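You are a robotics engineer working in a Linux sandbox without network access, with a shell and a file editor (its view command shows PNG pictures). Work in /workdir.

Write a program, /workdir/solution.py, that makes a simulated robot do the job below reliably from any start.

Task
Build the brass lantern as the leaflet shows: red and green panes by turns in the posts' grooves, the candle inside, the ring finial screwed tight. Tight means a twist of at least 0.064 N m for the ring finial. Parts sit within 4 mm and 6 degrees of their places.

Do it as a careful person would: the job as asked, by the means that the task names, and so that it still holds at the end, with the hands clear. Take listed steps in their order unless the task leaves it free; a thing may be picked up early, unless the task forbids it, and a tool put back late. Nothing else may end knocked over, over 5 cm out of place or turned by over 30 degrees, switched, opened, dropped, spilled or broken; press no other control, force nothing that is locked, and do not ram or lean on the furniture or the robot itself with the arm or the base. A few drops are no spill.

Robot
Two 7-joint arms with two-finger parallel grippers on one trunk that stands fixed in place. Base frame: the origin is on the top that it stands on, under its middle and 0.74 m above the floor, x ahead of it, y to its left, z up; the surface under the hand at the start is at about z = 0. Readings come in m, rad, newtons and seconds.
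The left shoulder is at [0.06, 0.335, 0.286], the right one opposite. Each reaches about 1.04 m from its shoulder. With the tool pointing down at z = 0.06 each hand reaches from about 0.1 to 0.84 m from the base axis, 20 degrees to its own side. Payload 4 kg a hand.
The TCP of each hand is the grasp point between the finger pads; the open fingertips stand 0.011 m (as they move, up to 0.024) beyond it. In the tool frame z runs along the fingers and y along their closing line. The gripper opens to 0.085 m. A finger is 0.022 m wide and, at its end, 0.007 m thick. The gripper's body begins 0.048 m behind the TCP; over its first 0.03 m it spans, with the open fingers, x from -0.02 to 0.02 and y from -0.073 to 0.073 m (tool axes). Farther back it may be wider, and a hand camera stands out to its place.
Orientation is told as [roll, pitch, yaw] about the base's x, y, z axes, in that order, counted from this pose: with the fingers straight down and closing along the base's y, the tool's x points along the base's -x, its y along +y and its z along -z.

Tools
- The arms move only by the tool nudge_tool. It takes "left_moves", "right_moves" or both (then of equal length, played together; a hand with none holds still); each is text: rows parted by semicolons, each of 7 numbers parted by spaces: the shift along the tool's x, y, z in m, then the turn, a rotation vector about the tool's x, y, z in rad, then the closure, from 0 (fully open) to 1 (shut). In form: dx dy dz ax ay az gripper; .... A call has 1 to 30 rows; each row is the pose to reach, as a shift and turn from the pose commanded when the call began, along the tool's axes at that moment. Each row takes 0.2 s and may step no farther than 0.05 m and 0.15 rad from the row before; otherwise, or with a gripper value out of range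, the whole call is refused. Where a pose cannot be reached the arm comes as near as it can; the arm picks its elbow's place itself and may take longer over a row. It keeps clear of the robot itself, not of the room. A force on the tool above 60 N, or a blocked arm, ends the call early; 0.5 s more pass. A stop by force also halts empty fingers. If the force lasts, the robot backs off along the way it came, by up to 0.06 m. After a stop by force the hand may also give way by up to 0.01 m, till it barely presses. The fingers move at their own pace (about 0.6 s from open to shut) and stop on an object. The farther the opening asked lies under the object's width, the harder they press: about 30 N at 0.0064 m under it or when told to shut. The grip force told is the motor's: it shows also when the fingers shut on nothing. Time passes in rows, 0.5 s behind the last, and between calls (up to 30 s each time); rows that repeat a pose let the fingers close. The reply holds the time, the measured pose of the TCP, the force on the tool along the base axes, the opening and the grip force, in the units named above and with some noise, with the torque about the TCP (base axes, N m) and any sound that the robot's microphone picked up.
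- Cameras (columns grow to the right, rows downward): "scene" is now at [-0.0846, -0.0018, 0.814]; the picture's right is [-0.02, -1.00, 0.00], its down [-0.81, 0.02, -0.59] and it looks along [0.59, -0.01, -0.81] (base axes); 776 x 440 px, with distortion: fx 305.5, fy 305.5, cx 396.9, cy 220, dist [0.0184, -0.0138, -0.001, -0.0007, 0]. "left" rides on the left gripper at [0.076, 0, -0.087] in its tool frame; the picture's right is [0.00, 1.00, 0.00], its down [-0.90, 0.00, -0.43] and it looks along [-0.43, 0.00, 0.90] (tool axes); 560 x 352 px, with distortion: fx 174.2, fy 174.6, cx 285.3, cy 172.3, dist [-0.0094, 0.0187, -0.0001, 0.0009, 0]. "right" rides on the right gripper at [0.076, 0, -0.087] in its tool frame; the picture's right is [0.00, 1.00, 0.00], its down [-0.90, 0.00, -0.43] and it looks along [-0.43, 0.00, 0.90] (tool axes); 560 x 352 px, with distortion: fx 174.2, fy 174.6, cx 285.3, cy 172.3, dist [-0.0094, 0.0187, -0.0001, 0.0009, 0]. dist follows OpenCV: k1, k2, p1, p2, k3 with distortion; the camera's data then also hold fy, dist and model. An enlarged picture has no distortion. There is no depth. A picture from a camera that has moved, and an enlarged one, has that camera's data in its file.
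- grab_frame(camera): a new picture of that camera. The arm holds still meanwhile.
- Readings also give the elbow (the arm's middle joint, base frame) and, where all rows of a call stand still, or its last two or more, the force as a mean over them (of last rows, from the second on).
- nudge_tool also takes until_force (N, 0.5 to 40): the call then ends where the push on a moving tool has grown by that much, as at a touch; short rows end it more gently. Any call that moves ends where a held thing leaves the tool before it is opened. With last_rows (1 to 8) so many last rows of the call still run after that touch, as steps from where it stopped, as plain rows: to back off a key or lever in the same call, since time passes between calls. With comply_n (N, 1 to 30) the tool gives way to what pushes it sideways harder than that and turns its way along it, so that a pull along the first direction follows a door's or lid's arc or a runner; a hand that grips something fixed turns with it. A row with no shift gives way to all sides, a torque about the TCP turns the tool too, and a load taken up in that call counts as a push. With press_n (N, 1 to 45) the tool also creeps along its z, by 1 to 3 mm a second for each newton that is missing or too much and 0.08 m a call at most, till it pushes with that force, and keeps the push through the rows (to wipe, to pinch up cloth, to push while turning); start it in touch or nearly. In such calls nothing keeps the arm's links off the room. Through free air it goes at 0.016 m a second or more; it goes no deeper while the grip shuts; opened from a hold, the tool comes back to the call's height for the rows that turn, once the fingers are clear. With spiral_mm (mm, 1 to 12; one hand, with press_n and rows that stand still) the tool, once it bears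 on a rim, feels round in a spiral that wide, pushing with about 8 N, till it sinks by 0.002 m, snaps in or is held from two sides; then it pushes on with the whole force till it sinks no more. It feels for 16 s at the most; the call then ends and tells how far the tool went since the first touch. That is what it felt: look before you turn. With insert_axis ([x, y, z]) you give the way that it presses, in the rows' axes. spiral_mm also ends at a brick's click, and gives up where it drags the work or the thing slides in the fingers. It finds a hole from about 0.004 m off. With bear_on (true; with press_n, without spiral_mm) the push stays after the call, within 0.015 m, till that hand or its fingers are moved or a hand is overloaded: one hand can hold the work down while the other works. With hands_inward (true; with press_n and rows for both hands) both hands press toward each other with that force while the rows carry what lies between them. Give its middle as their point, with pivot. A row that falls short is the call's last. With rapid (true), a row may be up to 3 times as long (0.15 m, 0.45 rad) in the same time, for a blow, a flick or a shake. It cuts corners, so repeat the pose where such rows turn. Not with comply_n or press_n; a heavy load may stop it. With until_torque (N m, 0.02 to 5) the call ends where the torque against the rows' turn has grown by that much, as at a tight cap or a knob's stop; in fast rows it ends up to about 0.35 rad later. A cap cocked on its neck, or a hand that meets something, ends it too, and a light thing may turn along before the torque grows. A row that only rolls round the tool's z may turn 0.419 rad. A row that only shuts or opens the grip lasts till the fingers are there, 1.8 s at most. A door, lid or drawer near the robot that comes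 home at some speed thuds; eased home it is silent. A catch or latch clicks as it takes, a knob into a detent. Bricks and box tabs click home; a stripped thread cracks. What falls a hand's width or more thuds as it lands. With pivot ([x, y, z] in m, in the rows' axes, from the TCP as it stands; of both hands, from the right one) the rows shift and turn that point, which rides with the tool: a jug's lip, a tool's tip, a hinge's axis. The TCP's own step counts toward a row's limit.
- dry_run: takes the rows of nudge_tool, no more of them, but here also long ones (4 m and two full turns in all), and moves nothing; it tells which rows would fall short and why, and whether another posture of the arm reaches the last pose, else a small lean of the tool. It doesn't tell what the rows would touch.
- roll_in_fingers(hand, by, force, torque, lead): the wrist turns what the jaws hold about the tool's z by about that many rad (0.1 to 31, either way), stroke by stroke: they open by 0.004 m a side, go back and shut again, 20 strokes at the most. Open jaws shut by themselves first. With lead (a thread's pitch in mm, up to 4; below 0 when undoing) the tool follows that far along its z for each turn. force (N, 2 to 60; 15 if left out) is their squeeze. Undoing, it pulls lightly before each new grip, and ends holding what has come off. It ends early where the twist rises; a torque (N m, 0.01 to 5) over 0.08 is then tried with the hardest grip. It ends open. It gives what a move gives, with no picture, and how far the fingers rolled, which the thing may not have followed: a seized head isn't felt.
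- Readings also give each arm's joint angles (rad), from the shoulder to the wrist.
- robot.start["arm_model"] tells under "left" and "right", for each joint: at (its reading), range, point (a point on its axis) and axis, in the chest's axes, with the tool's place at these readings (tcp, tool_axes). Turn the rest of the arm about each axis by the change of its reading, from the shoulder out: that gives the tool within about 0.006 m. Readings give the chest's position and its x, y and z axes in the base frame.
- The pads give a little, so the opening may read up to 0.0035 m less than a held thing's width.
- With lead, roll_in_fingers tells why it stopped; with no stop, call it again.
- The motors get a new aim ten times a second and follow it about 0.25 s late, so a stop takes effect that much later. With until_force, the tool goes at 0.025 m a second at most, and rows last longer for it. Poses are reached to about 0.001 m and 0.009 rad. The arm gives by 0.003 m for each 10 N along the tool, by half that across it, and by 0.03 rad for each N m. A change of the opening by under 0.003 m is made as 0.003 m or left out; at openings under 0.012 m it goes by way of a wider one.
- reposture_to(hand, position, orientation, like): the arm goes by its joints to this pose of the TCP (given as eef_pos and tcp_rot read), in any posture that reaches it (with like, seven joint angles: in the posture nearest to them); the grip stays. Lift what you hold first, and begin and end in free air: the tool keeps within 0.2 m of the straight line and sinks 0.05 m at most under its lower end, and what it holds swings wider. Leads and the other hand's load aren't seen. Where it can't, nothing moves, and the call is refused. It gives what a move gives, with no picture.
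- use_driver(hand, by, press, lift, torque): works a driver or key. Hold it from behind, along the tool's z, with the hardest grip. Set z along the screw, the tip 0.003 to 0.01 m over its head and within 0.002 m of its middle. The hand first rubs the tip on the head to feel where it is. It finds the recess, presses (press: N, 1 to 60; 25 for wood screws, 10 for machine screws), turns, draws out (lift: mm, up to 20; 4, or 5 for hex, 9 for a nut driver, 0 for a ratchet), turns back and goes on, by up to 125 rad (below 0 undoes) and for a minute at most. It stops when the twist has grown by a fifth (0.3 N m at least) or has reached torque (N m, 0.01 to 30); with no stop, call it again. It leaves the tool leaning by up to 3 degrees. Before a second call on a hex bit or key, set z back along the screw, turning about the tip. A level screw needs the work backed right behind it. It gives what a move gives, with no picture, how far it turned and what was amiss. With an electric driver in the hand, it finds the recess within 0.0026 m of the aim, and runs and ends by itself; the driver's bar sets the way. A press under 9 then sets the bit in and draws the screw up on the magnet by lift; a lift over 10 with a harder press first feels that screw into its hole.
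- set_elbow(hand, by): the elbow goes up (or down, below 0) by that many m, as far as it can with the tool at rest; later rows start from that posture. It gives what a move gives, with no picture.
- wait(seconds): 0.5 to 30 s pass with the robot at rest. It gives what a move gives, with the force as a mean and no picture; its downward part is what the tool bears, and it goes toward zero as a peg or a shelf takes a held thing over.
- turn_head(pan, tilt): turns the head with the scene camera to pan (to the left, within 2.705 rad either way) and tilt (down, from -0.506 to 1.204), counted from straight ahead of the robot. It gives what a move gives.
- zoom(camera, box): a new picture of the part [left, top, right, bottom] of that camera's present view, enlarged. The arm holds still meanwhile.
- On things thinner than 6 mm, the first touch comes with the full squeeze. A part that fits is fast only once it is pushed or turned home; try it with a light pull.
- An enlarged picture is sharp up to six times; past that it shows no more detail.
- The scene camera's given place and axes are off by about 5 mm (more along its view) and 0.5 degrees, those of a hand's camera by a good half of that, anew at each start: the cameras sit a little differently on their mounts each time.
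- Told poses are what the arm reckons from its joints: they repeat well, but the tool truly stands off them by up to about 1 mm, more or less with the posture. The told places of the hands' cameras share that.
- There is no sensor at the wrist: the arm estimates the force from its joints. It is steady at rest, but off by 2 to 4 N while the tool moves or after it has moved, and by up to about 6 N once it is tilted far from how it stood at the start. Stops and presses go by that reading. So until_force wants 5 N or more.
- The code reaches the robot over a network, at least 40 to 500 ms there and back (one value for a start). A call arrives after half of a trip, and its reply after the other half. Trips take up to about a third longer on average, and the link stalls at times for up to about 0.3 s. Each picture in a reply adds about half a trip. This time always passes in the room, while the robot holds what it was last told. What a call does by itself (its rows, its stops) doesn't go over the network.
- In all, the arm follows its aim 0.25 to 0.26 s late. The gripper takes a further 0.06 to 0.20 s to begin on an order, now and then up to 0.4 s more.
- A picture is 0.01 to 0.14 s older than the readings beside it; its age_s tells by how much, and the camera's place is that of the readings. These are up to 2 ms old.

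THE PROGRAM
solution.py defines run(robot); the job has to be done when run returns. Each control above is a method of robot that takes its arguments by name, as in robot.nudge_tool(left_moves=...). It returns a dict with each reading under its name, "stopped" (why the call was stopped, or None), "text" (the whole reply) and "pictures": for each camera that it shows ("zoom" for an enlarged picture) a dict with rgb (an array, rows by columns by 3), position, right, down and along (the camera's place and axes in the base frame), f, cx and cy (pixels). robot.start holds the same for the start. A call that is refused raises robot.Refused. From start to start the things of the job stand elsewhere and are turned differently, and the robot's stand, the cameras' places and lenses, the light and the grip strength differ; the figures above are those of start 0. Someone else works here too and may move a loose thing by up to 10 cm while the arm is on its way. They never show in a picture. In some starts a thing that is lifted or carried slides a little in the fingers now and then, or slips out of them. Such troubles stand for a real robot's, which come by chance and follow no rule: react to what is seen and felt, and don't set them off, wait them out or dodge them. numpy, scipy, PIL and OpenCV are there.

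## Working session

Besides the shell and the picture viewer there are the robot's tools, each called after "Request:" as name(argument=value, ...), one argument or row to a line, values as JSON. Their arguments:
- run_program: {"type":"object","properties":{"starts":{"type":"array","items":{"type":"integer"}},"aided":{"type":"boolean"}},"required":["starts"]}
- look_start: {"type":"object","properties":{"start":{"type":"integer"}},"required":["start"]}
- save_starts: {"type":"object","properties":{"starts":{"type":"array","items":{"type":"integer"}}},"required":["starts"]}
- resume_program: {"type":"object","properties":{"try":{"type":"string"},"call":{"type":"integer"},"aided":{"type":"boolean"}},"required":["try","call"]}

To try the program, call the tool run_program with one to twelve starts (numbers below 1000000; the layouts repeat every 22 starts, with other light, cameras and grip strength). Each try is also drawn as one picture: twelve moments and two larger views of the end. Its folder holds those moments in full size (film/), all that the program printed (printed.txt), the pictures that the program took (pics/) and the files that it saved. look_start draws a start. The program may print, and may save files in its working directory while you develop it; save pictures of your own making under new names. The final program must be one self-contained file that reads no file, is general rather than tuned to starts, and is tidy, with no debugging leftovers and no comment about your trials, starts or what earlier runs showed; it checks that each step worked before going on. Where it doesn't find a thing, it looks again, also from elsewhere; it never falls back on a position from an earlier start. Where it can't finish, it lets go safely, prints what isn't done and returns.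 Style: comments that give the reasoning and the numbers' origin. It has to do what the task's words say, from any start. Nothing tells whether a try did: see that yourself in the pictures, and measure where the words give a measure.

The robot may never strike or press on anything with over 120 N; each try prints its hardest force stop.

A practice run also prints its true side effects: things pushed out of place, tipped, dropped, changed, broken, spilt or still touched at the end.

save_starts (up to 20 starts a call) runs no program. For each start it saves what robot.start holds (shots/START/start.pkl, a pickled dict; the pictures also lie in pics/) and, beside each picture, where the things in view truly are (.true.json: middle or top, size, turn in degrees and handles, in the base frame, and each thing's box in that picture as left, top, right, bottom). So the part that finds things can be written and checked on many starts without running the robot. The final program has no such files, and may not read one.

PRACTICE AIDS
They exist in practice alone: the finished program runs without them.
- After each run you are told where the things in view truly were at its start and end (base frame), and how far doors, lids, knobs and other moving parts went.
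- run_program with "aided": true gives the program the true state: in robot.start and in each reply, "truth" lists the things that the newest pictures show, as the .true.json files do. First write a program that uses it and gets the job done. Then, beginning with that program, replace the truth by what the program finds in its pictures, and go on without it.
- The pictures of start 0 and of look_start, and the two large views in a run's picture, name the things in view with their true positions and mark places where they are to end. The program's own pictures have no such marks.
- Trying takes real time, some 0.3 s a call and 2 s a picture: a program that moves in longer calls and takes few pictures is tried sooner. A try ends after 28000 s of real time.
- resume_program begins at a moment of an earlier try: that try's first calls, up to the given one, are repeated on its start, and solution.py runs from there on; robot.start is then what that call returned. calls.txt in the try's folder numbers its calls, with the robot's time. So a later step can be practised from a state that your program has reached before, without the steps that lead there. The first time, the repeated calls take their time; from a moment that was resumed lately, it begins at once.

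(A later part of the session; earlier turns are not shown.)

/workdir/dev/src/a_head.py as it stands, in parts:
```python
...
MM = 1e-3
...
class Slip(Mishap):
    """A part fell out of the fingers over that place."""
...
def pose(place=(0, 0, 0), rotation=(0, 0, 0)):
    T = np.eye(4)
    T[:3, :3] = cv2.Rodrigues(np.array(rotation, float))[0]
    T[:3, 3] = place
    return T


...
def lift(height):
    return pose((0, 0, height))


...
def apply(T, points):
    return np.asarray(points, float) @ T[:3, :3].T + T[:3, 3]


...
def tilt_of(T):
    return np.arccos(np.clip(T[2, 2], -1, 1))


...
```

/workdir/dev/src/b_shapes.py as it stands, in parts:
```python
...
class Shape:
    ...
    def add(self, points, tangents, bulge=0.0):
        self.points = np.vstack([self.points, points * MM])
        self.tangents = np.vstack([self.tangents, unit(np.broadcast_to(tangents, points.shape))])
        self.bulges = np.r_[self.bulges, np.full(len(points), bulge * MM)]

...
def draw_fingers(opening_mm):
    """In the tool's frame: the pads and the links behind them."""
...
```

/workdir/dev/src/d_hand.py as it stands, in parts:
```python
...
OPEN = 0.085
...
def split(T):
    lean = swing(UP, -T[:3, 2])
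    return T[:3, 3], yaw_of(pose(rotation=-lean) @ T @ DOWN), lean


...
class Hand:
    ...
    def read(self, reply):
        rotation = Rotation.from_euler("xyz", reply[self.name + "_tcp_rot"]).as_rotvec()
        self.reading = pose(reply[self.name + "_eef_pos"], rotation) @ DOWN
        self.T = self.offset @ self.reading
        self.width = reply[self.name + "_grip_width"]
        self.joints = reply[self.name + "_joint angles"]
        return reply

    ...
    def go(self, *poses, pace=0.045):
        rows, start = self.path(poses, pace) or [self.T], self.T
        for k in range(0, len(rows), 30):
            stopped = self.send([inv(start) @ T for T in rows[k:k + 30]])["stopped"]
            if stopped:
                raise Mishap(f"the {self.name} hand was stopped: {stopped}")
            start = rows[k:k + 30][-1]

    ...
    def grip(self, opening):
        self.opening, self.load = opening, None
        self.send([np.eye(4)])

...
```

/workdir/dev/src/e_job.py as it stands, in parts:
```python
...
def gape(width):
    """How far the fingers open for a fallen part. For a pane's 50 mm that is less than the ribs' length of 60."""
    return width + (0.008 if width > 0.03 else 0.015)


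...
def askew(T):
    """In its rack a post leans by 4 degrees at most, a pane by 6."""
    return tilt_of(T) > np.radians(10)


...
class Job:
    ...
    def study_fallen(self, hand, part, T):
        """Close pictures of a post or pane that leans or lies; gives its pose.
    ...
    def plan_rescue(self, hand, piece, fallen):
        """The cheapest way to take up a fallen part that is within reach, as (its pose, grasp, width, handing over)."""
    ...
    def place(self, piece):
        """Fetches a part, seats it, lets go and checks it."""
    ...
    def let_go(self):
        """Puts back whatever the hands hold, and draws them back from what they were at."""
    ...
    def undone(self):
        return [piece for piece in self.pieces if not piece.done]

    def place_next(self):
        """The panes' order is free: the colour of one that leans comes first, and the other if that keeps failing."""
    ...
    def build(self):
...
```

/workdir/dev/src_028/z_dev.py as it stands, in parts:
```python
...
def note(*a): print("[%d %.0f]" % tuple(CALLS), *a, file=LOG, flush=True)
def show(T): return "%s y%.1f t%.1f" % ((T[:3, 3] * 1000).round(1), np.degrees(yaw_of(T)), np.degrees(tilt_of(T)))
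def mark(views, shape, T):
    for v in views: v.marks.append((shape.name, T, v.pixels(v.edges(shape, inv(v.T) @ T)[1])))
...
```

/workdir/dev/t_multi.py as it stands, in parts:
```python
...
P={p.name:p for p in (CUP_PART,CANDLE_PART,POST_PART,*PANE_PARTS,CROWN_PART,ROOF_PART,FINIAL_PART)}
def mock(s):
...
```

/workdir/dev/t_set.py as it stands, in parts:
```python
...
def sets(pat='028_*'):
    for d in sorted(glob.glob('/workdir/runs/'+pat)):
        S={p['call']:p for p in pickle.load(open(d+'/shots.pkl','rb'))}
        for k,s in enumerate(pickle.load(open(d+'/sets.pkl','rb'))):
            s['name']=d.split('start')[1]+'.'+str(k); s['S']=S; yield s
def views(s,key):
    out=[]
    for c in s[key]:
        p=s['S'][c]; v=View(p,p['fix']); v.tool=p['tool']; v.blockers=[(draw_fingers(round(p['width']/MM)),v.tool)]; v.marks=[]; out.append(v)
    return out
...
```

```bash
cd /workdir; sed -n 860,1100p dev/src/e_job.py; cat dev/src/z_dev.py dev/src/t_drop.py dev/build.sh dev/t_multi.py dev/t_set.py
```

```text
                    note("put first", part.name, ((hand.T - goal)[:3, 3] * 1000).round(1))
                    hand.feel_round()
                    hand.feel(lift(goal[2, 3] - 0.008 - hand.T[2, 3]) @ hand.T)
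            note("put", part.name, ((hand.T - goal)[:3, 3] * 1000).round(1))
            if hand.T[2, 3] - goal[2, 3] < home:
                break
        else:
            raise Mishap(f"the {part.name} does not go into its seat")
        piece.T = inv(self.base[hand]) @ seat

    def is_seated(self, hand, piece):
        """Looks at a piece from close above, if need be from two more sides; tells whether it is there."""
        T = self.base[hand] @ piece.T
        yaw = split(hand.T)[1]
        for extra in (0, 1, -1):
            over = hand.drawn_in(tool(apply(T, piece.shape.top) + 0.055 * UP, yaw + extra))
            if norm((over - hand.T)[:2, 3]) > 0.03:
                hand.travel(over)
            else:
                hand.go(raised(hand.T, over), over)
            if (self.see(hand, hand.look(apply(T, piece.shape.corners)), piece) or 0) > piece.part.least:
                return True
        return False

    def place(self, piece):
        """Fetches a part, seats it, lets go and checks it."""
        dump(self, piece.part)
        self.pick(piece)
        hand = self.busy
        self.insert(hand, piece)
        if piece.part is FINIAL_PART:  # two of its six turns hold it fast
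            hand.roll(2)
            piece.T = piece.T @ lift(4 * PITCH)
        hand.grip(piece.part.opening)
        piece.done = self.is_seated(hand, piece)
        if not piece.done:
            self.lost_at[piece.part] = hand.T[:3, 3]
            raise Mishap(f"the {piece.part.name} is not in its seat")
        self.astray, self.rejected = None, []
        for hand in self.hands:
            hand.skyline = max(hand.skyline, apply(piece.seat, piece.shape.top)[2])

    # ---- screwing tight

    def straddle_finial(self, hand):
        """Brings the open fingers to both sides of the finial, on the base's axis."""
        aim = tool(apply(self.base[hand] @ self.pieces[-1].seat, 0.039 * UP), hand.easiest_yaw(self.base[hand]))
        if norm((aim - hand.T)[:2, 3]) > 0.01:
            hand.travel(hand.drawn_in(lift(0.05) @ aim), FINIAL_PART.opening)
        hand.opening = FINIAL_PART.opening
        hand.go(raised(aim, hand.T))
        if hand.feel(aim, pace=0.005):
            raise Mishap("the fingers met something on their way to the finial")

    def see_top(self, hand):
        """Measures crown, roof and finial, which the screwing twists by up to 10 degrees."""
        view = hand.look(apply(self.base[hand] @ self.pieces[-3].seat, np.vstack([CROWN.corners, 0.145 * UP])), 0.003)
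        for piece in self.pieces[-3:]:
            if (self.see(hand, view, piece, 0.2) or 0) < GOOD:
                raise Mishap(f"the {piece.part.name} is not in its seat")
        note("top", " | ".join(show(piece.T) for piece in self.pieces[-3:]))
        return [inv(piece.seat) @ alike(piece.shape, piece.T, piece.seat) for piece in self.pieces[-3:]]

    def tighten(self):
        """Runs the finial down its thread, then proves the twist in a slow turn with the hardest grip."""
        hand, finial = self.busy, self.pieces[-1]
        for _ in range(6):
            self.straddle_finial(hand)
            if not hand.roll(2):
                continue
            self.straddle_finial(hand)
            self.shut(hand, FINIAL_PART, self.base[hand] @ finial.seat, FINIAL_PART.width)
            hand.load, finial.T = None, finial.seat
            # The posts give way by 8 degrees before they bear a twist.
            bears = hand.send([turn(angle) for angle in np.arange(1, 31) * 0.01], until_torque=TWIST)["stopped"]
            note("bears", bears)
            down = self.see_top(hand)[-1][2, 3] < 0.003
            hand.grip(FINIAL_PART.opening)
            if bears and down:
                self.tight = True
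                return
            if bears:  # it has jammed on the way, so it is backed off
                hand.roll(-1)
        raise Mishap("the finial does not get tight")

    def straighten(self):
        """Turns and shifts the twisted top back by the finial, which takes far less than would undo it."""
        hand = self.busy
        for attempt in range(5):
            top = self.see_top(hand)[:2]
            # The share of the 6 degrees and 4 mm allowed; the pictures tell it to about a quarter.
            off = max(max(abs(yaw_of(D)) / np.radians(6), norm(D[:2, 3]) / 0.004) for D in top)
            self.straight = off < 1
            if off < 0.45 + 0.07 * attempt or attempt == 4:
                return
            self.straddle_finial(hand)
            hand.grip(0)
            crown, roof, _ = self.see_top(hand)
            # The roof has 2 degrees of play in the crown, and has to drag the crown along.
            angle = np.clip(yaw_of(roof) + np.clip(yaw_of(crown), -0.035, 0.035), -0.22, 0.05)
            hand.go(pose(-self.base[hand][:3, :3] @ roof[:3, 3] * (1, 1, 0)) @ hand.T @ turn(angle), pace=0.001)
            self.see_top(hand)
            hand.grip(FINIAL_PART.opening)

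    # ---- the whole job

    def let_go(self):
        """Puts back whatever the hands hold, and draws them back from what they were at."""
        for hand in sorted(self.hands, key=lambda hand: bool(hand.load)):
            if hand.load:
                hand.send([np.eye(4)])  # it may have lost its load while the other hand moved
                self.use(hand)
                part, source = hand.load.part, hand.load.source
                self.lost_at[part] = apply(self.set_down(hand, source, 0.012 + 0.023 * part.racked), part.shape.middle)
            elif hand is self.busy or abs(hand.T[1, 3]) < 0.35:
                if hand.opening < hand.width - 0.002:
                    hand.grip(min(hand.width + 0.015, OPEN))
                hand.withdraw()
                if hand is not self.busy:
                    self.park(hand)

    def inspect(self):
        """After a mishap: is the base where it was, is all still in its seat, has the part fallen into its own?"""
        hand = self.busy
        pieces = [piece for piece in self.pieces if piece.done or piece is self.astray
                  and norm((self.lost_at[piece.part] - (self.base[hand] @ piece.seat)[:3, 3])[:2]) < 0.04]
        if hand.skyline > 0.14:
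            pieces = [piece for piece in pieces if piece.seat[2, 3] > 0.1]  # the crown hides and holds the rest
        hand.travel(hand.drawn_in(tool(self.base[hand][:3, 3] + (-0.06, 0, hand.skyline + 0.1), PI)), OPEN)
        view = hand.look(apply(self.base[hand], np.vstack([BASE.corners, BASE.corners + hand.skyline * UP])))
        base_seen = (self.see(hand, view) or 0) > GOOD
        sure = [piece for piece in pieces if piece.done and (self.see(hand, view, piece) or 0) > 0.55]
        if not base_seen and not sure and hand.skyline < 0.14:
            self.follow_base()
        for piece in pieces:
            if piece not in sure:
                piece.done = self.is_seated(hand, piece)

    def recover(self, trouble):
        """Lets go, looks over the work if it may have suffered, and sorts out a rack that may be in disorder."""
        if isinstance(trouble, OutOfReach):
            trouble.hand.unwind()
        self.let_go()
        if self.shaken and len(self.base) == 2:
            self.inspect()
        piece, self.astray, self.shaken = self.astray, None, False
        if piece and piece.part.racked and not piece.done:
            self.look_for(piece.part)

    def persist(self, step, *arguments):
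        """Runs a step until it works, ten times at most."""
        last = None
        for self.attempt in range(10):
            try:
                if last:
                    self.recover(last)
                return step(*arguments)
            except (Trouble, self.robot.Refused) as trouble:
                print(f"Trouble: {trouble}.")
                note("TROUBLE", trouble)
                last, self.shaken = trouble, self.shaken or isinstance(trouble, Mishap)
                if isinstance(trouble, Slip):
                    self.lost_at[trouble.part] = trouble.place
        raise Trouble("the same step failed ten times")

    def take_stock(self, hand, x, y, parts):
        """Calibrates a hand's camera on the base, and finds the parts on that hand's side."""
        self.use(hand)
        self.calibrate(hand, self.find_base())
        self.find_parts(x, y, parts)

    def secure_finial(self):
        """The finial lies on its side and could roll off the table, so it is stood up before all else."""
        if not self.loose[FINIAL_PART]:
            self.look_for(FINIAL_PART)
        _, T = self.loose[FINIAL_PART].pop()
        self.loose[FINIAL_PART] = [(1, self.raise_up(self.use(self.right), FINIAL_PART, T))]

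    def undone(self):
        return [piece for piece in self.pieces if not piece.done]

    def place_next(self):
        """The panes' order is free: the colour of one that leans comes first, and the other if that keeps failing."""
        undone = self.undone()
        if undone and undone[0].part in PANE_PARTS:
            undone = sorted((piece for piece in undone if piece.part in PANE_PARTS),
                            key=lambda piece: not any(askew(T) and not lies(T) for _, T in self.loose[piece.part]))
            if self.attempt > 6:
                undone.sort(key=lambda piece, first=undone[0].part: piece.part is first)
        for piece in undone[:1]:
            self.place(piece)

    def finish(self):
        if not self.undone() and not self.tight:
            self.tighten()
        if not self.undone():
            self.straighten()

    def leave(self):
        self.let_go()
        self.park(self.busy)

    def build(self):
        for hand in self.hands:
            self.persist(hand.unwind)
        self.persist(self.take_stock, self.left, 0.5, 0.26, [CROWN_PART, *PANE_PARTS])
        self.persist(self.take_stock, self.right, 0.55, -0.33,
                     [POST_PART, ROOF_PART, CANDLE_PART, CUP_PART, FINIAL_PART])
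        self.holders = [T for _, T in self.loose[POST_PART]]
        # The far sockets come first, while the left hand still has posts within its reach.
        base = self.base[self.right]
        self.pieces[2:8] = sorted(self.pieces[2:8], key=lambda post: -norm(self.right.stretch(base @ post.seat)))
        self.persist(self.secure_finial)
        self.assemble()

    def assemble(self):
        # Looking over the work after a mishap may show that an earlier piece has to be done again.
        for _ in range(2 * len(self.pieces)):
            self.persist(self.place_next if self.undone() else self.finish)
            if self.tight and not self.undone():
                return

    def report(self):
        missing = Counter(piece.part.name for piece in self.undone())
        if missing:
            return "Not done. Not in place: " + ", ".join(f"{count} x {name}" for name, count in missing.items()) + "."
        if not self.tight:
            return "Not done: the finial is not tight."
        if not self.straight:
            return "Not done: crown and roof are not straight on the posts."
        return "The lantern is built, and its finial is tight."


def run(robot):
    job = Job(robot)
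    with suppress(Trouble):
        job.build()
    with suppress(Trouble):
        job.persist(job.leave)
    print(job.report())


# ---- dev hooks
import pickle, time, traceback
np.set_printoptions(precision=4, suppress=True, linewidth=200)
LOG = open("log.txt", "w"); SHOTS = []; CALLS = [0, 0.0]; JOB = []
def note(*a): print("[%d %.0f]" % tuple(CALLS), *a, file=LOG, flush=True)
def show(T): return "%s y%.1f t%.1f" % ((T[:3, 3] * 1000).round(1), np.degrees(yaw_of(T)), np.degrees(tilt_of(T)))
def mark(views, shape, T):
    for v in views: v.marks.append((shape.name, T, v.pixels(v.edges(shape, inv(v.T) @ T)[1])))
ALL = [BASE_PART, CUP_PART, CANDLE_PART, POST_PART, *PANE_PARTS, CROWN_PART, ROOF_PART, FINIAL_PART]; STATES = {}
def dump(j, what):
    L = lambda T: np.round(T, 6).tolist()
    STATES[CALLS[0]] = dict(busy=j.busy.name, base={h.name: L(T) for h, T in j.base.items()}, hands={h.name: (L(h.fix), h.opening, h.skyline) for h in j.hands},
        pieces=[(L(p.seat), L(p.T), p.done) for p in j.pieces], loose={p.name: L([T for _, T in Ts]) for p, Ts in j.loose.items()}, holders=L(j.holders),
        home={p.name: L(T) for p, T in j.home.items()}, lost={p.name: L(y) for p, y in j.lost_at.items()})
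    note("STATE", getattr(what, "name", what)); pickle.dump(STATES, open("states.pkl", "wb"))
def restore(robot, s):
    j = Job(robot); A = np.array; P = {p.name: p for p in ALL}; j.busy = getattr(j, s["busy"])
    j.base = {getattr(j, n): A(T) for n, T in s["base"].items()}; j.holders = list(A(s["holders"]))
    for n, (fix, o, l) in s["hands"].items(): h = getattr(j, n); h.fix, h.opening, h.skyline = A(fix), o, l
    for h in j.hands:
        r, t = h.pairs[0]; c = (t - r)[:3, 3] - t[:3, :3] @ (0.0001, -0.0311, -0.1121); c[2] = 0
        h.pairs.append((turn(PI) @ r, pose(c) @ turn(PI) @ pose(-c) @ t)); h.relate(h.lens)
    old = list(j.pieces)
    for k, (seat, T, done) in enumerate(s["pieces"]):
        p = j.pieces[k] = min(old, key=lambda p: norm(p.seat - A(seat))); p.T, p.done = A(T), done
    j.loose = {P[n]: [(0.7, T) for T in A(Ts)] for n, Ts in s["loose"].items()}
    j.home = {P[n]: A(T) for n, T in s["home"].items()}; j.lost_at = {P[n]: A(y) if np.ndim(y) else A([0.5, y, 0]) for n, y in s["lost"].items()}
    return j
_look = Hand.look
def look(self, *a, **k):
    v = _look(self, *a, **k); v.marks = []
    SHOTS.append(dict(rgb=v.rgb, f=v.f, cx=v.centre[0], cy=v.centre[1], position=v.told[:3, 3], right=v.told[:3, 0], down=v.told[:3, 1],
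                      along=v.told[:3, 2], fix=self.fix, tool=v.tool, width=self.width, hand=self.name, marks=v.marks, call=CALLS[0]))
    return v
Hand.look = look
class Spy:
    def __init__(s, robot): s.robot = robot; s.start = robot.start; s.Refused = robot.Refused
    def __getattr__(s, name):
        def call(**k):
            r = getattr(s.robot, name)(**k); CALLS[0] += 1; CALLS[1] = r.get("clock", CALLS[1])
            h = "left" if "left_moves" in k or k.get("hand") == "left" else "right"
            odd = [x for x in r if x.split("_")[0] not in ("left", "right") and "joints allow" not in x and "stopped" not in x and x not in ("stopped", "text", "clock", "pictures", "truth", "chest position", "chest axes", "head pan, tilt")]
            if name not in ("zoom", "grab_frame", "dry_run"):
                note("   .", name[:5], h[0], np.array(r[h + "_eef_pos"]), "F", r[h + "_ft_force"], "M", r[h + "_ft_torque"], "w", r[h + "_grip_width"], "q7", r[h + "_joint angles"][6],
                     (r["stopped"] or "")[:90], {x: r[x] for x in odd} or "")
            if name in ("roll_in_fingers", "dry_run") or "spiral_mm" in k or "press_n" in k: note("   T", [l for l in r["text"].split("\n") if l.split("_")[0] not in ("left", "right") and not l.startswith(("chest", "head", "clock"))])
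            return r
        return call
_run = run
def run(robot):
    t = time.time()
    try: _run(Spy(robot))
    except Exception: note(traceback.format_exc()); print(traceback.format_exc()[-90:])
    pickle.dump(SHOTS, open("shots.pkl", "wb")); note("end real", round(time.time() - t), "cpu", round(time.process_time()))

# ---- drop harness (aided runs only)
MODE = "pure"; CHANCE = {"post": 0.45, "red pane": 0.7, "green pane": 0.7, "cup": 0.3, "candle": 0.3, "crown": 0.3, "roof": 0.4, "finial": 0.3}
RNG = []; DROPPED = set(); TRUTH = [None]
def drop(hand):
    load, r = hand.load, RNG[0]
    up = r.uniform(0.03, 0.07); d = r.normal(0, 0.005, 2); tilt = r.normal(0, 0.04, 3)
    note("DROP", load.part.name, round(up, 3), d.round(3), "from", show(hand.T @ load.held))
    hand.go(lift(0.025) @ hand.T, pose((*d, up)) @ hand.T @ pose(rotation=tilt))
    hand.opening = min(hand.width + 0.012, OPEN); hand.load = None
    hand.go(lift(0.05) @ hand.T, pace=0.025)
    hand.grip(0)
    raise Slip(load.part, apply(hand.T @ load.held, load.part.shape.middle))
_pick = Job.pick
def pick(self, piece):
    _pick(self, piece)
    if piece not in DROPPED:
        DROPPED.add(piece)
        if MODE == "pure" or RNG[0].random() < CHANCE[piece.part.name]: drop(self.busy)
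    else: note("RESCUED", piece.part.name, "attempt", self.attempt)
Job.pick = pick
_read = Hand.read
_look0 = Hand.look
class Tap:
    def __init__(s, robot): s.robot = robot; s.start = robot.start; s.Refused = robot.Refused
    def __getattr__(s, name):
        def call(**k):
            r = getattr(s.robot, name)(**k)
            if name == "zoom": TRUTH[0] = r.get("truth")
            return r
        return call
def truth(part):
    try:
        t = TRUTH[0] or []; t = t.get("things", []) if isinstance(t, dict) else t
        return [(x["name"][:7], x.get("centre"), x.get("yaw"), x.get("tilt")) for x in t if part.name.split()[-1] in x["name"] and x.get("tilt", 0) > 4]
    except Exception as e: return repr(e) + str(TRUTH[0])[:300]
_ff = Job.fit_fallen
def ff(self, hand, views, part, place):
    t = time.process_time()
    try: return _ff(self, hand, views, part, place)
    finally:
        note("cpu fallen", round(time.process_time() - t), "truth", truth(part))
Job.fit_fallen = ff
_run0 = run
def run(robot):
    robot = Tap(robot)
    RNG.append(np.random.default_rng(int(abs(sum(robot.start["left_eef_pos"]) * 1e5)) + int(robot.start["pictures"]["scene"]["rgb"].sum()) % 9973))
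    if MODE == "full": return _run0(robot)
    j = Job(robot)
    def assemble():
        def trial(piece):
            j.pick(piece); source = j.busy.load.source
            j.let_go(); j.astray = None; j.loose[piece.part].append((0.7, source))
        for k in (2, 8, 3, 9):
            with suppress(Trouble): j.persist(trial, j.pieces[k])
    j.assemble = assemble; j.secure_finial = lambda: None
    j.build(); j.persist(j.leave)
#!/bin/bash
cd /workdir/dev/src; cat a_head.py b_shapes.py c_vision.py d_hand.py e_job.py $1 z_dev.py > /workdir/solution.py; cd /workdir; python3 -c "import solution"; rm -rf __pycache__ log.txt
exec(open('/workdir/dev/t_set.py').read())
word=sys.argv[1]; only=sys.argv[2:]
P={p.name:p for p in (CUP_PART,CANDLE_PART,POST_PART,*PANE_PARTS,CROWN_PART,ROOF_PART,FINIAL_PART)}
def mock(s):
    j=Job.__new__(Job); hs=[]
    for n in ('left','right'):
        h=Hand.__new__(Hand); h.name=n; h.side=1 if n=='left' else -1; h.shoulder=np.array([0.06,0.335*h.side,0.286]); h.T=tool((0.5,0.3*h.side,0.3),PI); h.load=None; h.skyline=0.13; h.reaches=lambda *a:True; hs.append(h)
    j.hands=j.left,j.right=hs; j.busy=getattr(j,s['hand']); j.pieces=leaflet(); j.base={h:s['base'] for h in hs}
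    j.loose={p:[(0.7,T) for T in s['others'].get(n,[])] for n,p in P.items()}; j.rejected=[]; j.tried=[]; j.holders=s['holders']; j.attempt=0
    if s['word']=='pane':
        for p in j.pieces[:8]: p.done=True
        j.loose[POST_PART]=[]
    return j
ims=[]; VERBOSE=False
for s in sets():
    if s['word']!=word or only and s['name'] not in only: continue
    vs=views(s,'wide'); t=time.time(); j=mock(s); j.look_round=lambda *a:vs
    parts=[POST_PART] if word=='post' else PANE_PARTS
    for p in j.pieces[:8]: p.done=False
    j.sort_out(*s['rack'][:2],parts); line=''
    for part in parts:
      for m,U in j.loose[part]:
        tr=[x for x in s['truth'] if word=='post' or x['name']==part.name]
        mid=apply(U,part.shape.middle); x=min(tr,key=lambda x:norm(mid-x['centre'])); d=norm(mid-x['centre'])*1000
        line+=' | %s%.2f d%.0f t%.0f/%d'%('' if d<6 else 'X ',m,d,np.degrees(tilt_of(U)),x['tilt'])
    print(s['name'],'t%.0f'%(time.time()-t),line,flush=True)
    pickle.dump({p.name:j.loose[p] for p in parts},open(f'/tmp/loose_{s["name"]}.pkl','wb'))
    ims+=[draw(v,0.8,s['name']) for v in vs]
pickle.dump(ims,open(f'/tmp/ims_{word}.pkl','wb'))
import sys,pickle,glob,time,importlib.util,numpy as np,cv2,os
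os.chdir('/tmp'); src=''.join(open(f'/workdir/dev/src/{n}.py').read() for n in ('a_head','b_shapes','c_vision','d_hand','e_job'))
exec(src)
np.set_printoptions(precision=3,suppress=True,linewidth=200)
def note(*a): print('   ',*a) if VERBOSE else None
VERBOSE=True
def show(T): return "%s y%.1f t%.1f" % ((T[:3, 3] * 1000).round(1), np.degrees(yaw_of(T)), np.degrees(tilt_of(T)))
def mark(views, shape, T):
    for v in views: v.marks.append((shape.name, T, v.pixels(v.edges(shape, inv(v.T) @ T)[1])))
def sets(pat='028_*'):
    for d in sorted(glob.glob('/workdir/runs/'+pat)):
        S={p['call']:p for p in pickle.load(open(d+'/shots.pkl','rb'))}
        for k,s in enumerate(pickle.load(open(d+'/sets.pkl','rb'))):
            s['name']=d.split('start')[1]+'.'+str(k); s['S']=S; yield s
def views(s,key):
    out=[]
    for c in s[key]:
        p=s['S'][c]; v=View(p,p['fix']); v.tool=p['tool']; v.blockers=[(draw_fingers(round(p['width']/MM)),v.tool)]; v.marks=[]; out.append(v)
    return out
def draw(v,k=1.0,text=''):
    i=cv2.resize(v.rgb[...,::-1],None,fx=k,fy=k,interpolation=cv2.INTER_AREA if k<1 else cv2.INTER_CUBIC)
    for j,(n,T,uv) in enumerate(v.marks):
        for q in (uv+.5)*k-.5: cv2.circle(i,tuple(np.round(q*16).astype(int)),6,[(255,60,0),(255,0,255),(255,255,0)][j%3],-1,cv2.LINE_AA,4)
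    cv2.putText(i,text,(3,14),0,0.5,(255,255,0),1); return i
def sheet(ims,cols):
    h=max(i.shape[0] for i in ims); w=max(i.shape[1] for i in ims)
    ims=[cv2.copyMakeBorder(i,0,h-i.shape[0],0,w-i.shape[1],0) for i in ims]
    while len(ims)%cols: ims.append(np.zeros_like(ims[0]))
    cv2.imwrite('/workdir/view/a.png',np.vstack([np.hstack(ims[i:i+cols]) for i in range(0,len(ims),cols)]))
```

```bash
cd /workdir; cat dev/src/t_data.py; ls /tmp/loose_* | head -30; python3 - <<'E'
exec(open('/workdir/dev/t_set.py').read())
s=next(sets()); print(s.keys()); print(s['truth'][:2], s['wide'], s['close'], s['survey'])
E
```

```text
# ---- data harness (aided runs only)
TRUTH = [None]; SETS = []
class Tap:
    def __init__(s, robot): s.robot = robot; s.start = robot.start; s.Refused = robot.Refused
    def __getattr__(s, name):
        def call(**k):
            r = getattr(s.robot, name)(**k)
            if name == "zoom": t = r.get("truth") or []; TRUTH[0] = t.get("things", []) if isinstance(t, dict) else t
            return r
        return call
def drop(hand, r):
    load = hand.load
    up = r.uniform(0.06, 0.095); d = r.normal(0, 0.003, 2); tilt = r.normal(0, 0.02, 3)
    note("DROP", load.part.name, round(up, 3), d.round(3), "from", show(hand.T @ load.held))
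    hand.go(lift(0.04) @ hand.T, pose((*d, up)) @ hand.T @ pose(rotation=tilt))
    hand.opening = min(hand.width + 0.012, OPEN); hand.load = None
    hand.go(lift(0.05) @ hand.T, pace=0.025)
def look_round(hand, place, height, radius):
    overs = [hand.drawn_in(tool(place * (1, 1, 0) + height * UP, yaw * hand.side) @ pose((0.02, 0, 0))) for yaw in (PI / 6, 5 * PI / 6, 1.5 * PI)]
    if abs(hand.winding(overs[0])[1] - hand.winding(hand.T)[1]) > abs(hand.winding(overs[2])[1] - hand.winding(hand.T)[1]): overs.reverse()
    hand.opening = OPEN; calls = []; truth = []
    for k, over in enumerate(overs):
        (hand.go if k else hand.travel)(over)
        hand.look(place * (1, 1, 0) + ring(radius * 1000, 30) * MM, 0); calls.append(CALLS[0]); truth += TRUTH[0]
    return calls, truth
def uniq(truth, word):
    return list({(x["name"], tuple(x["centre"])): x for x in truth if word in x["name"]}.values())
def run(robot):
    robot = Spy(Tap(robot)); t0 = time.time()
    r = np.random.default_rng(int(robot.start["pictures"]["scene"]["rgb"].sum()) % 99730)
    j = Job(robot); j.assemble = lambda: None; j.secure_finial = lambda: None
    try:
        j.build()
        for word, hand, parts in (("post", j.right, [POST_PART]), ("pane", j.left, PANE_PARTS)):
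            j.use(hand); stand = [(p, T) for p in parts for _, T in j.loose[p]]; rack = np.mean([T[:3, 3] for _, T in stand], 0); old = []
            for n in range(3):
                try:
                    part, T = stand[r.integers(len(stand))]; piece = next(p for p in j.pieces if p.part is part)
                    hand.opening = part.opening
                    with suppress(Trouble): T = j.measure(hand, part, T, split(T @ j.choose_grasp(hand, piece, T))[1], [])
                    j.take(hand, part, T, j.choose_grasp(hand, piece, T)); drop(hand, r)
                except Trouble as e: note("TROUBLE", e); hand.grip(0.03); hand.withdraw()
                hand.opening = OPEN
                x, y = np.clip(rack[:2], (0.47, -0.35), (0.55, 0.35)); c0 = CALLS[0]; j.survey(x, y); survey = [p["call"] for p in SHOTS[-2:]]; truth = list(TRUTH[0])
                wide, t = look_round(hand, rack, 0.28, 0.17); truth += t; mine = uniq(truth, word)
                new = [x for x in mine if x["tilt"] > 8 and all(norm(np.array(x["centre"]) - o) > 0.01 for o in old)]; old = [np.array(x["centre"]) for x in mine if x["tilt"] > 8]
                place = np.array(new[0]["centre"]) if new else T[:3, 3]
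                close, t = look_round(hand, place, 0.18, 0.075); truth += t; mine = uniq(truth, word)
                note("SET", word, [(x["name"][:7], x["centre"], x["yaw"], x["tilt"]) for x in mine if x["tilt"] > 2])
                SETS.append(dict(word=word, hand=hand.name, rack=rack, xy=(x, y), lost=T[:3, 3], place=place, survey=survey, wide=wide, close=close, truth=mine, base=j.base[hand],
                                 others={p.name: [T for _, T in f] for p, f in j.loose.items() if p not in parts}, holders=j.holders))
                pickle.dump(SETS, open("sets.pkl", "wb"))
                stand = [(next(p for p in parts if word == "post" or p.name == x["name"]), pose((x["centre"][0], x["centre"][1], 0.0085)) @ turn(np.radians(x["yaw"]))) for x in mine if x["tilt"] < 8
                         and all(norm(np.array(x["centre"][:2]) - o["centre"][:2]) > 0.03 or o["centre"][2] < 0.03 for o in mine if o is not x)]
                if not stand: break
    except Exception: note(traceback.format_exc()); print(traceback.format_exc()[-200:])
    pickle.dump(SHOTS, open("shots.pkl", "wb")); note("end real", round(time.time() - t0))
/tmp/loose_19.0.pkl
/tmp/loose_19.1.pkl
/tmp/loose_19.2.pkl
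/tmp/loose_19.3.pkl
/tmp/loose_19.4.pkl
/tmp/loose_19.5.pkl
/tmp/loose_22.0.pkl
/tmp/loose_22.1.pkl
/tmp/loose_22.2.pkl
/tmp/loose_22.3.pkl
/tmp/loose_22.4.pkl
/tmp/loose_22.5.pkl
/tmp/loose_29.0.pkl
/tmp/loose_29.1.pkl
/tmp/loose_29.2.pkl
/tmp/loose_29.3.pkl
/tmp/loose_29.4.pkl
/tmp/loose_29.5.pkl
/tmp/loose_4.0.pkl
/tmp/loose_4.1.pkl
/tmp/loose_4.2.pkl
/tmp/loose_4.3.pkl
/tmp/loose_4.4.pkl
/tmp/loose_4.5.pkl
dict_keys(['word', 'hand', 'rack', 'xy', 'lost', 'place', 'survey', 'wide', 'close', 'truth', 'base', 'others', 'holders', 'name', 'S'])
[{'name': 'grooved post', 'centre': [0.4, -0.21, 0.067], 'size': [0.016, 0.024, 0.117], 'yaw': 0.0, 'tilt': 0, 'foot_top_z': [0.009, 0.126]}, {'name': 'grooved post', 'centre': [0.4, -0.157, 0.067], 'size': [0.016, 0.024, 0.117], 'yaw': 0.0, 'tilt': 0, 'foot_top_z': [0.009, 0.126]}] [142, 146, 150] [154, 158, 162] [134, 138]
```

```bash
cd /workdir; cat > dev/t_resc.py <<'E'
exec(open('/workdir/dev/t_multi.py').read().split("ims=[]; VERBOSE")[0])
VERBOSE=True; ims=[]
for s in sets():
    if s['word']!=word or only and s['name'] not in only: continue
    j=mock(s); L=pickle.load(open(f'/tmp/loose_{s["name"]}.pkl','rb'))
    for n,f in L.items(): j.loose[P[n]]=list(f)
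    for n,f in L.items():
      for k,(m,U) in enumerate(f):
        if not askew(U): continue
        part=P[n]; j.loose[part]=[x for i,x in enumerate(f) if i!=k]
        vs=views(s,'wide'); j.look_round=lambda *a:vs; t=time.time()
        piece=next(p for p in j.pieces if p.part is part)
        for h in j.hands: h.skyline=0.13
        tr=[x for x in s['truth'] if word=='post' or x['name']==part.name]
        print(s['name'],n)
        try:
            T=j.study_fallen(j.busy,part,U); mid=apply(T,part.shape.middle); x=min(tr,key=lambda x:norm(mid-x['centre']))
            print('    d',((mid-x['centre'])*1000).round(0),'tilt',round(np.degrees(tilt_of(T))),x['tilt'],'t',round(time.time()-t)); t=time.time()
            T2,g,w,goal=j.plan_rescue(j.busy,piece,T); print('    plan t',round(time.time()-t))
            for v in vs: mark([v],draw_fingers(round(gape(w)/MM)),T2@g) if 0 else None
        except Trouble as e: print('    TROUBLE',e)
        j.loose[part]=list(f); j.tried=[]
E
(python3 dev/t_resc.py post > /tmp/rp.txt 2>&1 &) ; python3 dev/t_resc.py pane > /tmp/rq.txt 2>&1; sleep 5; cut -c1-200 /tmp/rp.txt; cut -c1-200 /tmp/rq.txt
```

```text
19.3 red pane
    fallen red pane 0.63 mid [555.7 264.4  64.7] [ 0.41 -0.01  0.91] [0.01 1.   0.  ]
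    d [-1. -1.  1.] tilt 24 24 t 1
    way 1.48 0.05 [552.  264.4  86. ] y-0.7 t173.9 held [-23.5   0.   64.9] y-90.0 t150.0 end [512.1 109.6 167.9] y-110.7 t150.0 False
    plan t 1
19.4 green pane
    fallen green pane 0.7 mid [543.1 263.1  53.6] [ 0.49 -0.    0.87] [ 0.02  1.   -0.01]
    d [-1.  0.  2.] tilt 29 30 t 0
    way 1.24 0.05 [546.4 263.2  75.1] y-0.9 t179.4 held [-28.5  -0.   64.9] y-90.0 t150.0 end [434.1  93.1 170.4] y-50.7 t150.0 False
    plan t 1
19.5 green pane
    fallen green pane 0.7 mid [542.9 262.9  53.5] [ 0.5  -0.01  0.87] [ 0.02  1.   -0.01]
    d [-1. -0.  2.] tilt 30 30 t 0
    way 1.32 0.05 [545.7 263.   82.9] y-1.4 t179.5 held [-28.    0.   72.7] y-90.0 t150.0 end [431.4  96.5 176.9] y-50.7 t150.0 False
    plan t 1
19.5 green pane
    fallen green pane 0.68 mid [460.7 261.4  46.1] [-0.68  0.01  0.73] [-0.01 -1.    0.  ]
    d [-0. -2. -1.] tilt 43 41 t 0
    way 2.13 0.05 [445.1 261.7  80.6] y-0.8 t167.0 held [32.5  0.  80.5] y90.0 t150.0 end [446.6  77.8 185.9] y-50.7 t150.0 False
    plan t 1
22.3 green pane
    fallen green pane 0.74 mid [539.6 118.1  33.2] [ 0.06 -1.    0.03] [ 0.01 -0.03 -1.  ]
    d [-1.  0. -2.] tilt 88 88 t 0
    way 2.52 0.0032 [539.3 121.   62.1] y93.4 t178.3 held [48.  0. 29.] y116.6 t90.0 end [480.7 -53.1 255. ] y131.8 t90.0 True
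    plan t 1
22.4 green pane
    fallen green pane 0.7 mid [462.5 193.4  46.8] [-0.65  0.06  0.76] [-0.09 -1.   -0.  ]
    d [-1.  0. -0.] tilt 41 41 t 0
    way 1.72 0.05 [453.3 194.3  74.4] y174.8 t175.7 held [-46.7  -0.   62.2] y-90.0 t135.0 end [472.4  76.7 177. ] y-59.9 t135.0 False
    plan t 1
22.4 green pane
    fallen green pane 0.75 mid [539.5 118.3  34.2] [ 0.06 -1.    0.03] [ 0.   -0.03 -1.  ]
    d [-2.  0. -1.] tilt 88 88 t 0
    way 2.53 0.0032 [540.6  98.6  62.7] y-86.7 t163.4 held [21.3  0.  34.7] y180.0 t105.0 end [480.3 -54.  262.5] y68.4 t105.0 True
    plan t 1
22.5 red pane
    fallen red pane 0.77 mid [442.1 198.6  26.4] [-1.    0.09 -0.01] [-0.09 -1.   -0.  ]
    d [-2.  1. -1.] tilt 91 90 t 0
    way 1.83 0.05 [439.9 198.8  41.4] y-5.1 t164.2 held [46.4  0.  27.9] y90.0 t105.0 end [475.5 -66.1 259. ] y68.4 t105.0 True
    plan t 0
22.5 green pane
    fallen green pane 0.74 mid [536.8 118.6  34.2] [ 0.05 -1.    0.04] [ 0.   -0.04 -1.  ]
    d [-1.  1. -1.] tilt 88 88 t 0
    way 2.42 0.0032 [537.7  99.2  63. ] y-87.1 t162.7 held [21.3  0.  34.7] y180.0 t105.0 end [480.3 -54.  262.5] y68.4 t105.0 True
    plan t 0
29.3 green pane
    fallen green pane 0.63 mid [493.5 188.7  64.5] [-0.54  0.01  0.84] [-0.01 -1.    0.01]
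    d [-2. -0. -1.] tilt 33 30 t 0
    way 1.01 0.05 [493.9 188.8  86.1] y-0.6 t177.1 held [23.5  0.  64.9] y90.0 t150.0 end [445.8  45.  167.9] y-52.2 t150.0 False
    plan t 1
29.4 red pane
    fallen red pane 0.7 mid [392.5 189.1  12.1] [ 0.98 -0.03  0.2 ] [ 0.03  1.   -0.01]
    d [ 0. -1. -1.] tilt 78 103 t 0
    way 1.72 0.05 [378.7 189.6  24.5] y178.4 t176.6 held [33.8  0.  24.6] y90.0 t105.0 end [475.5 -66.1 259. ] y68.4 t105.0 True
    plan t 1
29.4 green pane
    fallen green pane 0.63 mid [493.4 188.6  64.1] [-0.54  0.01  0.84] [-0.01 -1.    0.01]
    d [-2. -0. -2.] tilt 33 30 t 0
    way 1.02 0.05 [493.8 188.7  85.7] y-0.7 t176.9 held [23.5  0.  64.9] y90.0 t150.0 end [445.8  45.  167.9] y-52.2 t150.0 False
    plan t 1
29.5 red pane
    fallen red pane 0.7 mid [392.5 189.3  11.5] [ 0.98 -0.03  0.2 ] [ 0.03  1.   -0.01]
    d [ 0. -1. -1.] tilt 79 103 t 0
    way 1.73 0.05 [378.8 189.8  24.1] y178.4 t176.3 held [33.8  0.  24.6] y90.0 t105.0 end [475.5 -66.1 259. ] y68.4 t105.0 True
    plan t 1
29.5 green pane
    fallen green pane 0.66 mid [494.4 188.3  66.7] [-0.52  0.    0.85] [-0. -1.  0.]
    d [-1. -1.  1.] tilt 31 30 t 0
    way 1.11 0.05 [495.4 188.3  88.3] y-0.2 t178.7 held [23.5  0.  64.9] y90.0 t150.0 end [445.8  45.  167.9] y-52.2 t150.0 False
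    plan t 1
29.5 green pane
    fallen green pane 0.72 mid [568.2 169.9  68.8] [ 0.36 -0.31  0.88] [0.12 0.95 0.29]
    d [ 1. -1. -0.] tilt 29 29 t 0
    way 2.68 0.05 [563.5 164.3  89.1] y-9.1 t161.8 held [-23.5   0.   64.9] y-90.0 t150.0 end [430.9  64.1 167.9] y-52.2 t150.0 False
    plan t 1
4.3 red pane
    fallen red pane 0.73 mid [488.4 307.6  16.7] [ 0.8   0.59 -0.01] [-0.57  0.76 -0.32]
    d [ 0.  1. -1.] tilt 91 90 t 0
    way 3.44 0.05 [490.6 314.5  29.3] y-154.0 t144.6 held [41.6  0.  39.5] y90.0 t120.0 end [474.9 -67.5 262.8] y68.4 t120.0 True
    plan t 1
4.3 green pane
    fallen green pane 0.49 mid [497.9 240.9  59.3] [-0.25 -0.04  0.97] [-0.   -1.   -0.04]
    d [-14.   1.   1.] tilt 15 0 t 0
    way 3.55 0.05 [499.  239.6  90.3] y0.0 t177.6 held [12.1  0.  79.3] y90.0 t165.0 end [456.5 101.8 179.7] y-40.8 t165.0 False
    plan t 1
4.4 red pane
    fallen red pane 0.72 mid [488.4 307.7  16.4] [-0.8  -0.59  0.01] [ 0.57 -0.76  0.32]
    d [ 0.  1. -2.] tilt 89 90 t 0
    way 3.66 0.05 [508.2 328.3  30.8] y36.4 t161.5 held [22.   0.  15.5] y90.0 t90.0 end [475.7 -65.6 255. ] y131.8 t90.0 True
    plan t 1
4.4 green pane
    fallen green pane 0.72 mid [529.3 241.1  64.7] [-0.39 -0.    0.92] [ 0. -1. -0.]
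    d [ 0.  1. -0.] tilt 23 23 t 0
    way 1.57 0.05 [529.3 241.   87.2] y-0.0 t172.0 held [ 9.8  0.  70.6] y90.0 t165.0 end [456.5 101.8 170.7] y-40.8 t165.0 False
    plan t 1
4.5 red pane
    fallen red pane 0.72 mid [488.3 307.7  17.1] [-0.81 -0.59  0.01] [ 0.56 -0.76  0.32]
    d [ 0.  1. -1.] tilt 89 90 t 0
    way 3.5 0.05 [508.1 328.4  31.4] y36.3 t161.3 held [22.   0.  15.5] y90.0 t90.0 end [475.7 -65.6 255. ] y131.8 t90.0 True
    plan t 1
4.5 red pane
    fallen red pane 0.72 mid [545.4 237.5  61.1] [-0.67  0.    0.75] [-0.01 -1.   -0.  ]
    d [ 0.  1. -1.] tilt 42 40 t 0
    way 0.82 0.05 [541.6 237.5  81.8] y-0.3 t176.7 held [40.3  0.  55.8] y90.0 t135.0 end [517.7 141.2 168. ] y79.1 t135.0 False
    plan t 1
```

```bash
sleep 45; pgrep -f t_resc; cut -c1-200 /tmp/rp.txt
```

```text
19.0 post
    fallen post 0.47 mid [ 454.8 -176.4   71.8] [-0.04 -0.37  0.93] [ 1.   -0.    0.04]
    d [ 1.  2. -0.] tilt 22 22 t 2
    way 1.39 0.02 [ 454.7 -192.1  126.2] y83.9 t171.9 held [ 52.5   0.  102.2] y84.5 t150.0 end [530.   79.2 127.8] y122.7 t150.0 False
    plan t 2
19.1 post
    fallen post 0.59 mid [ 360.2 -247.    12. ] [-0.33 -0.94 -0.06] [-0.24  0.02  0.97]
    d [ 0.  1. -2.] tilt 94 94 t 2
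    way 8.58 0.02 [ 362.1 -223.5   24.7] y70.5 t149.8 held [35.   0.  11.3] y90.0 t90.0 end [474.2  69.5 255. ] y-5.0 t90.0 True
    plan t 1
19.1 post
    fallen post 0.5 mid [ 455.1 -176.5   70.9] [-0.04 -0.37  0.93] [1.   0.01 0.04]
    d [ 1.  2. -1.] tilt 22 22 t 1
    way 1.38 0.02 [ 455.1 -192.1  125.3] y84.3 t171.9 held [ 52.5   0.  102.2] y84.2 t150.0 end [530.   79.2 127.8] y122.3 t150.0 False
    plan t 1
19.2 post
    fallen post 0.6 mid [ 359.8 -246.9   13.1] [-0.33 -0.94 -0.07] [-0.21  0.01  0.98]
    d [-0.  1. -1.] tilt 94 94 t 2
    way 8.64 0.02 [ 361.8 -223.6   26. ] y70.5 t149.8 held [35.   0.  11.3] y90.0 t90.0 end [474.2  69.5 255. ] y-5.0 t90.0 True
    plan t 1
19.2 post
    fallen post 0.43 mid [ 425.5 -102.4   70.9] [ 0.46 -0.03  0.89] [-0.64  0.68  0.35]
    d [ 1.  3. -0.] tilt 27 26 t 2
    way 2.4 0.02 [ 443.3 -102.6  124.8] y176.2 t167.7 held [ 22.2   0.  112.7] y40.5 t165.0 end [534.5  82.1 127.6] y78.6 t165.0 False
    plan t 1
19.2 post
    fallen post 0.47 mid [ 454.8 -176.7   71.5] [-0.04 -0.37  0.93] [1.   0.01 0.05]
    d [ 1.  1. -1.] tilt 22 22 t 2
    way 1.39 0.02 [ 454.7 -192.4  125.9] y84.0 t171.9 held [ 52.5   0.  102.2] y83.6 t150.0 end [530.   79.3 127.8] y121.7 t150.0 False
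    plan t 2
22.1 post
    fallen post 0.55 mid [ 505.9 -174.3   70.9] [-0.04 -0.38  0.93] [1.   0.04 0.06]
    d [ 2. -0. -1.] tilt 22 22 t 2
    way 1.4 0.02 [ 505.9 -190.3  125.2] y84.4 t172.3 held [ 52.5   0.  102.2] y82.8 t150.0 end [566.6  43.  127.8] y111.8 t150.0 False
    plan t 2
22.2 post
    fallen post 0.5 mid [ 498.3 -193.6   57.1] [-0.16 -0.73  0.66] [ 0.98 -0.08  0.16]
    d [ 1.  0. -2.] tilt 49 49 t 2
    way 3.62 0.02 [ 507.8 -183.3   59.5] y69.1 t143.1 held [46.4 -0.  23.7] y76.8 t105.0 end [474.   69.9 257.9] y-68.4 t105.0 True
    plan t 1
29.2 post
    fallen post 0.63 mid [ 437.2 -229.2   14.5] [ 1.   -0.07 -0.01] [0.02 0.04 1.  ]
    d [-1.  1. -1.] tilt 91 90 t 2
    way 3.67 0.02 [ 400.5 -232.3   26.4] y176.2 t150.0 held [22.   0.  11.3] y90.0 t90.0 end [474.2  69.5 255. ] y-5.0 t90.0 True
    plan t 1
4.0 post
    fallen post 0.56 mid [ 482.1 -211.1   69.6] [-0.45  0.    0.89] [ 0.89 -0.02  0.45]
    d [ 0. -1.  1.] tilt 27 27 t 2
    way 2.42 0.02 [ 461.7 -211.1  124.1] y-0.1 t153.1 held [ -5.    0.  116.3] y0.9 t180.0 end [545.8 110.2 129.3] y50.1 t180.0 False
    plan t 2
4.1 post
    fallen post 0.54 mid [ 481.9 -211.    69.7] [-0.45 -0.    0.89] [ 0.89 -0.01  0.45]
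    d [-0. -1.  1.] tilt 27 27 t 2
    way 3.21 0.02 [ 493.1 -215.9   69.9] y-17.4 t141.8 held [41.6 -0.  35.3] y-47.9 t120.0 end [473.6  70.9 260.6] y-68.4 t120.0 True
    plan t 2
4.2 post
    fallen post 0.55 mid [ 481.8 -211.4   69.6] [-0.45 -0.    0.89] [0.89 0.   0.45]
    d [-0. -1.  1.] tilt 27 27 t 2
    way 3.22 0.02 [ 493.  -216.3   69.8] y-17.4 t141.8 held [41.6  0.  35.3] y-48.9 t120.0 end [473.6  70.9 260.6] y-68.4 t120.0 True
    plan t 1
```

```bash
cd /workdir; cat > dev/src/t_drop.py <<'E'

# ---- drop harness (aided runs only)
MODE = "racks"; CHANCE = {"post": 0.75, "red pane": 1, "green pane": 1, "cup": 1, "candle": 1, "crown": 1, "roof": 1, "finial": 1}
RNG = []; DROPPED = set(); TRUTH = [None]
def drop(hand):
    load, r = hand.load, RNG[0]
    up = r.uniform(0.06, 0.095); d = r.normal(0, 0.003, 2); tilt = r.normal(0, 0.02, 3)
    note("DROP", load.part.name, round(up, 3), d.round(3), "from", show(hand.T @ load.held))
    hand.go(lift(0.04) @ hand.T, pose((*d, up)) @ hand.T @ pose(rotation=tilt))
    hand.opening = min(hand.width + 0.012, OPEN); hand.load = None
    hand.go(lift(0.05) @ hand.T, pace=0.025)
    hand.grip(0)
    raise Slip(load.part, apply(hand.T @ load.held, load.part.shape.middle))
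_pick = Job.pick
def pick(self, piece):
    _pick(self, piece)
    if not DROPPED or DROPPED != {id(self.step_token)}:
        DROPPED.clear(); DROPPED.add(id(self.step_token))
        if RNG[0].random() < CHANCE[piece.part.name] and not self.busy.load.makeshift: drop(self.busy)
    else: note("RESCUED", piece.part.name, "attempt", self.attempt)
Job.pick = pick
_persist = Job.persist; TOKENS = []
def persist(self, *a):
    TOKENS.append(object()); self.step_token = TOKENS[-1]
    return _persist(self, *a)
Job.persist = persist
class Tap:
    def __init__(s, robot): s.robot = robot; s.start = robot.start; s.Refused = robot.Refused
    def __getattr__(s, name):
        def call(**k):
            r = getattr(s.robot, name)(**k)
            if name == "zoom": TRUTH[0] = r.get("truth")
            return r
        return call
def truth(word):
    try:
        t = TRUTH[0] or []; t = t.get("things", []) if isinstance(t, dict) else t
        return [(x["name"][:7], x.get("centre"), x.get("yaw"), x.get("tilt")) for x in t if word in x["name"] and x.get("tilt", 0) > 4]
    except Exception as e: return repr(e) + str(TRUTH[0])[:300]
_lr = Job.look_round
def lr(self, *a):
    v = _lr(self, *a); note("truth", truth("post"), truth("pane")); return v
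Job.look_round = lr
_run0 = run
def run(robot):
    robot = Tap(robot)
    RNG.append(np.random.default_rng(int(abs(sum(robot.start["left_eef_pos"]) * 1e5)) + int(robot.start["pictures"]["scene"]["rgb"].sum()) % 9973))
    if MODE == "full": return _run0(robot)
    j = Job(robot)
    def racks():
        chosen = j.pieces[8:11]; chosen = chosen + [b for p in chosen for b in p.bearers]
        def step():
            got = []; j.undone = lambda: [p for p in Job.undone(j) if p in chosen]; j.place = got.append
            try: j.place_next()
            finally: del j.undone, j.place
            for p in got: j.place(p)
        for _ in range(9):
            if any(not p.done for p in chosen): j.persist(step); note("DONE", [int(p.done) for p in j.pieces])
    def smalls():
        def trial(piece):
            j.pick(piece); source = j.busy.load.source
            j.let_go(); j.astray = None; j.loose[piece.part].append((0.7, source))
        for k in (16, 0, 1, 15, 14, 0, 15):
            with suppress(Trouble): j.persist(trial, j.pieces[k])
    j.assemble = globals().get(MODE) or locals()[MODE]
    if MODE == "racks": j.secure_finial = lambda: None
    with suppress(Trouble): j.build()
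    j.persist(j.leave)
E
dev/build.sh t_drop.py
```

```text
(no output)
```

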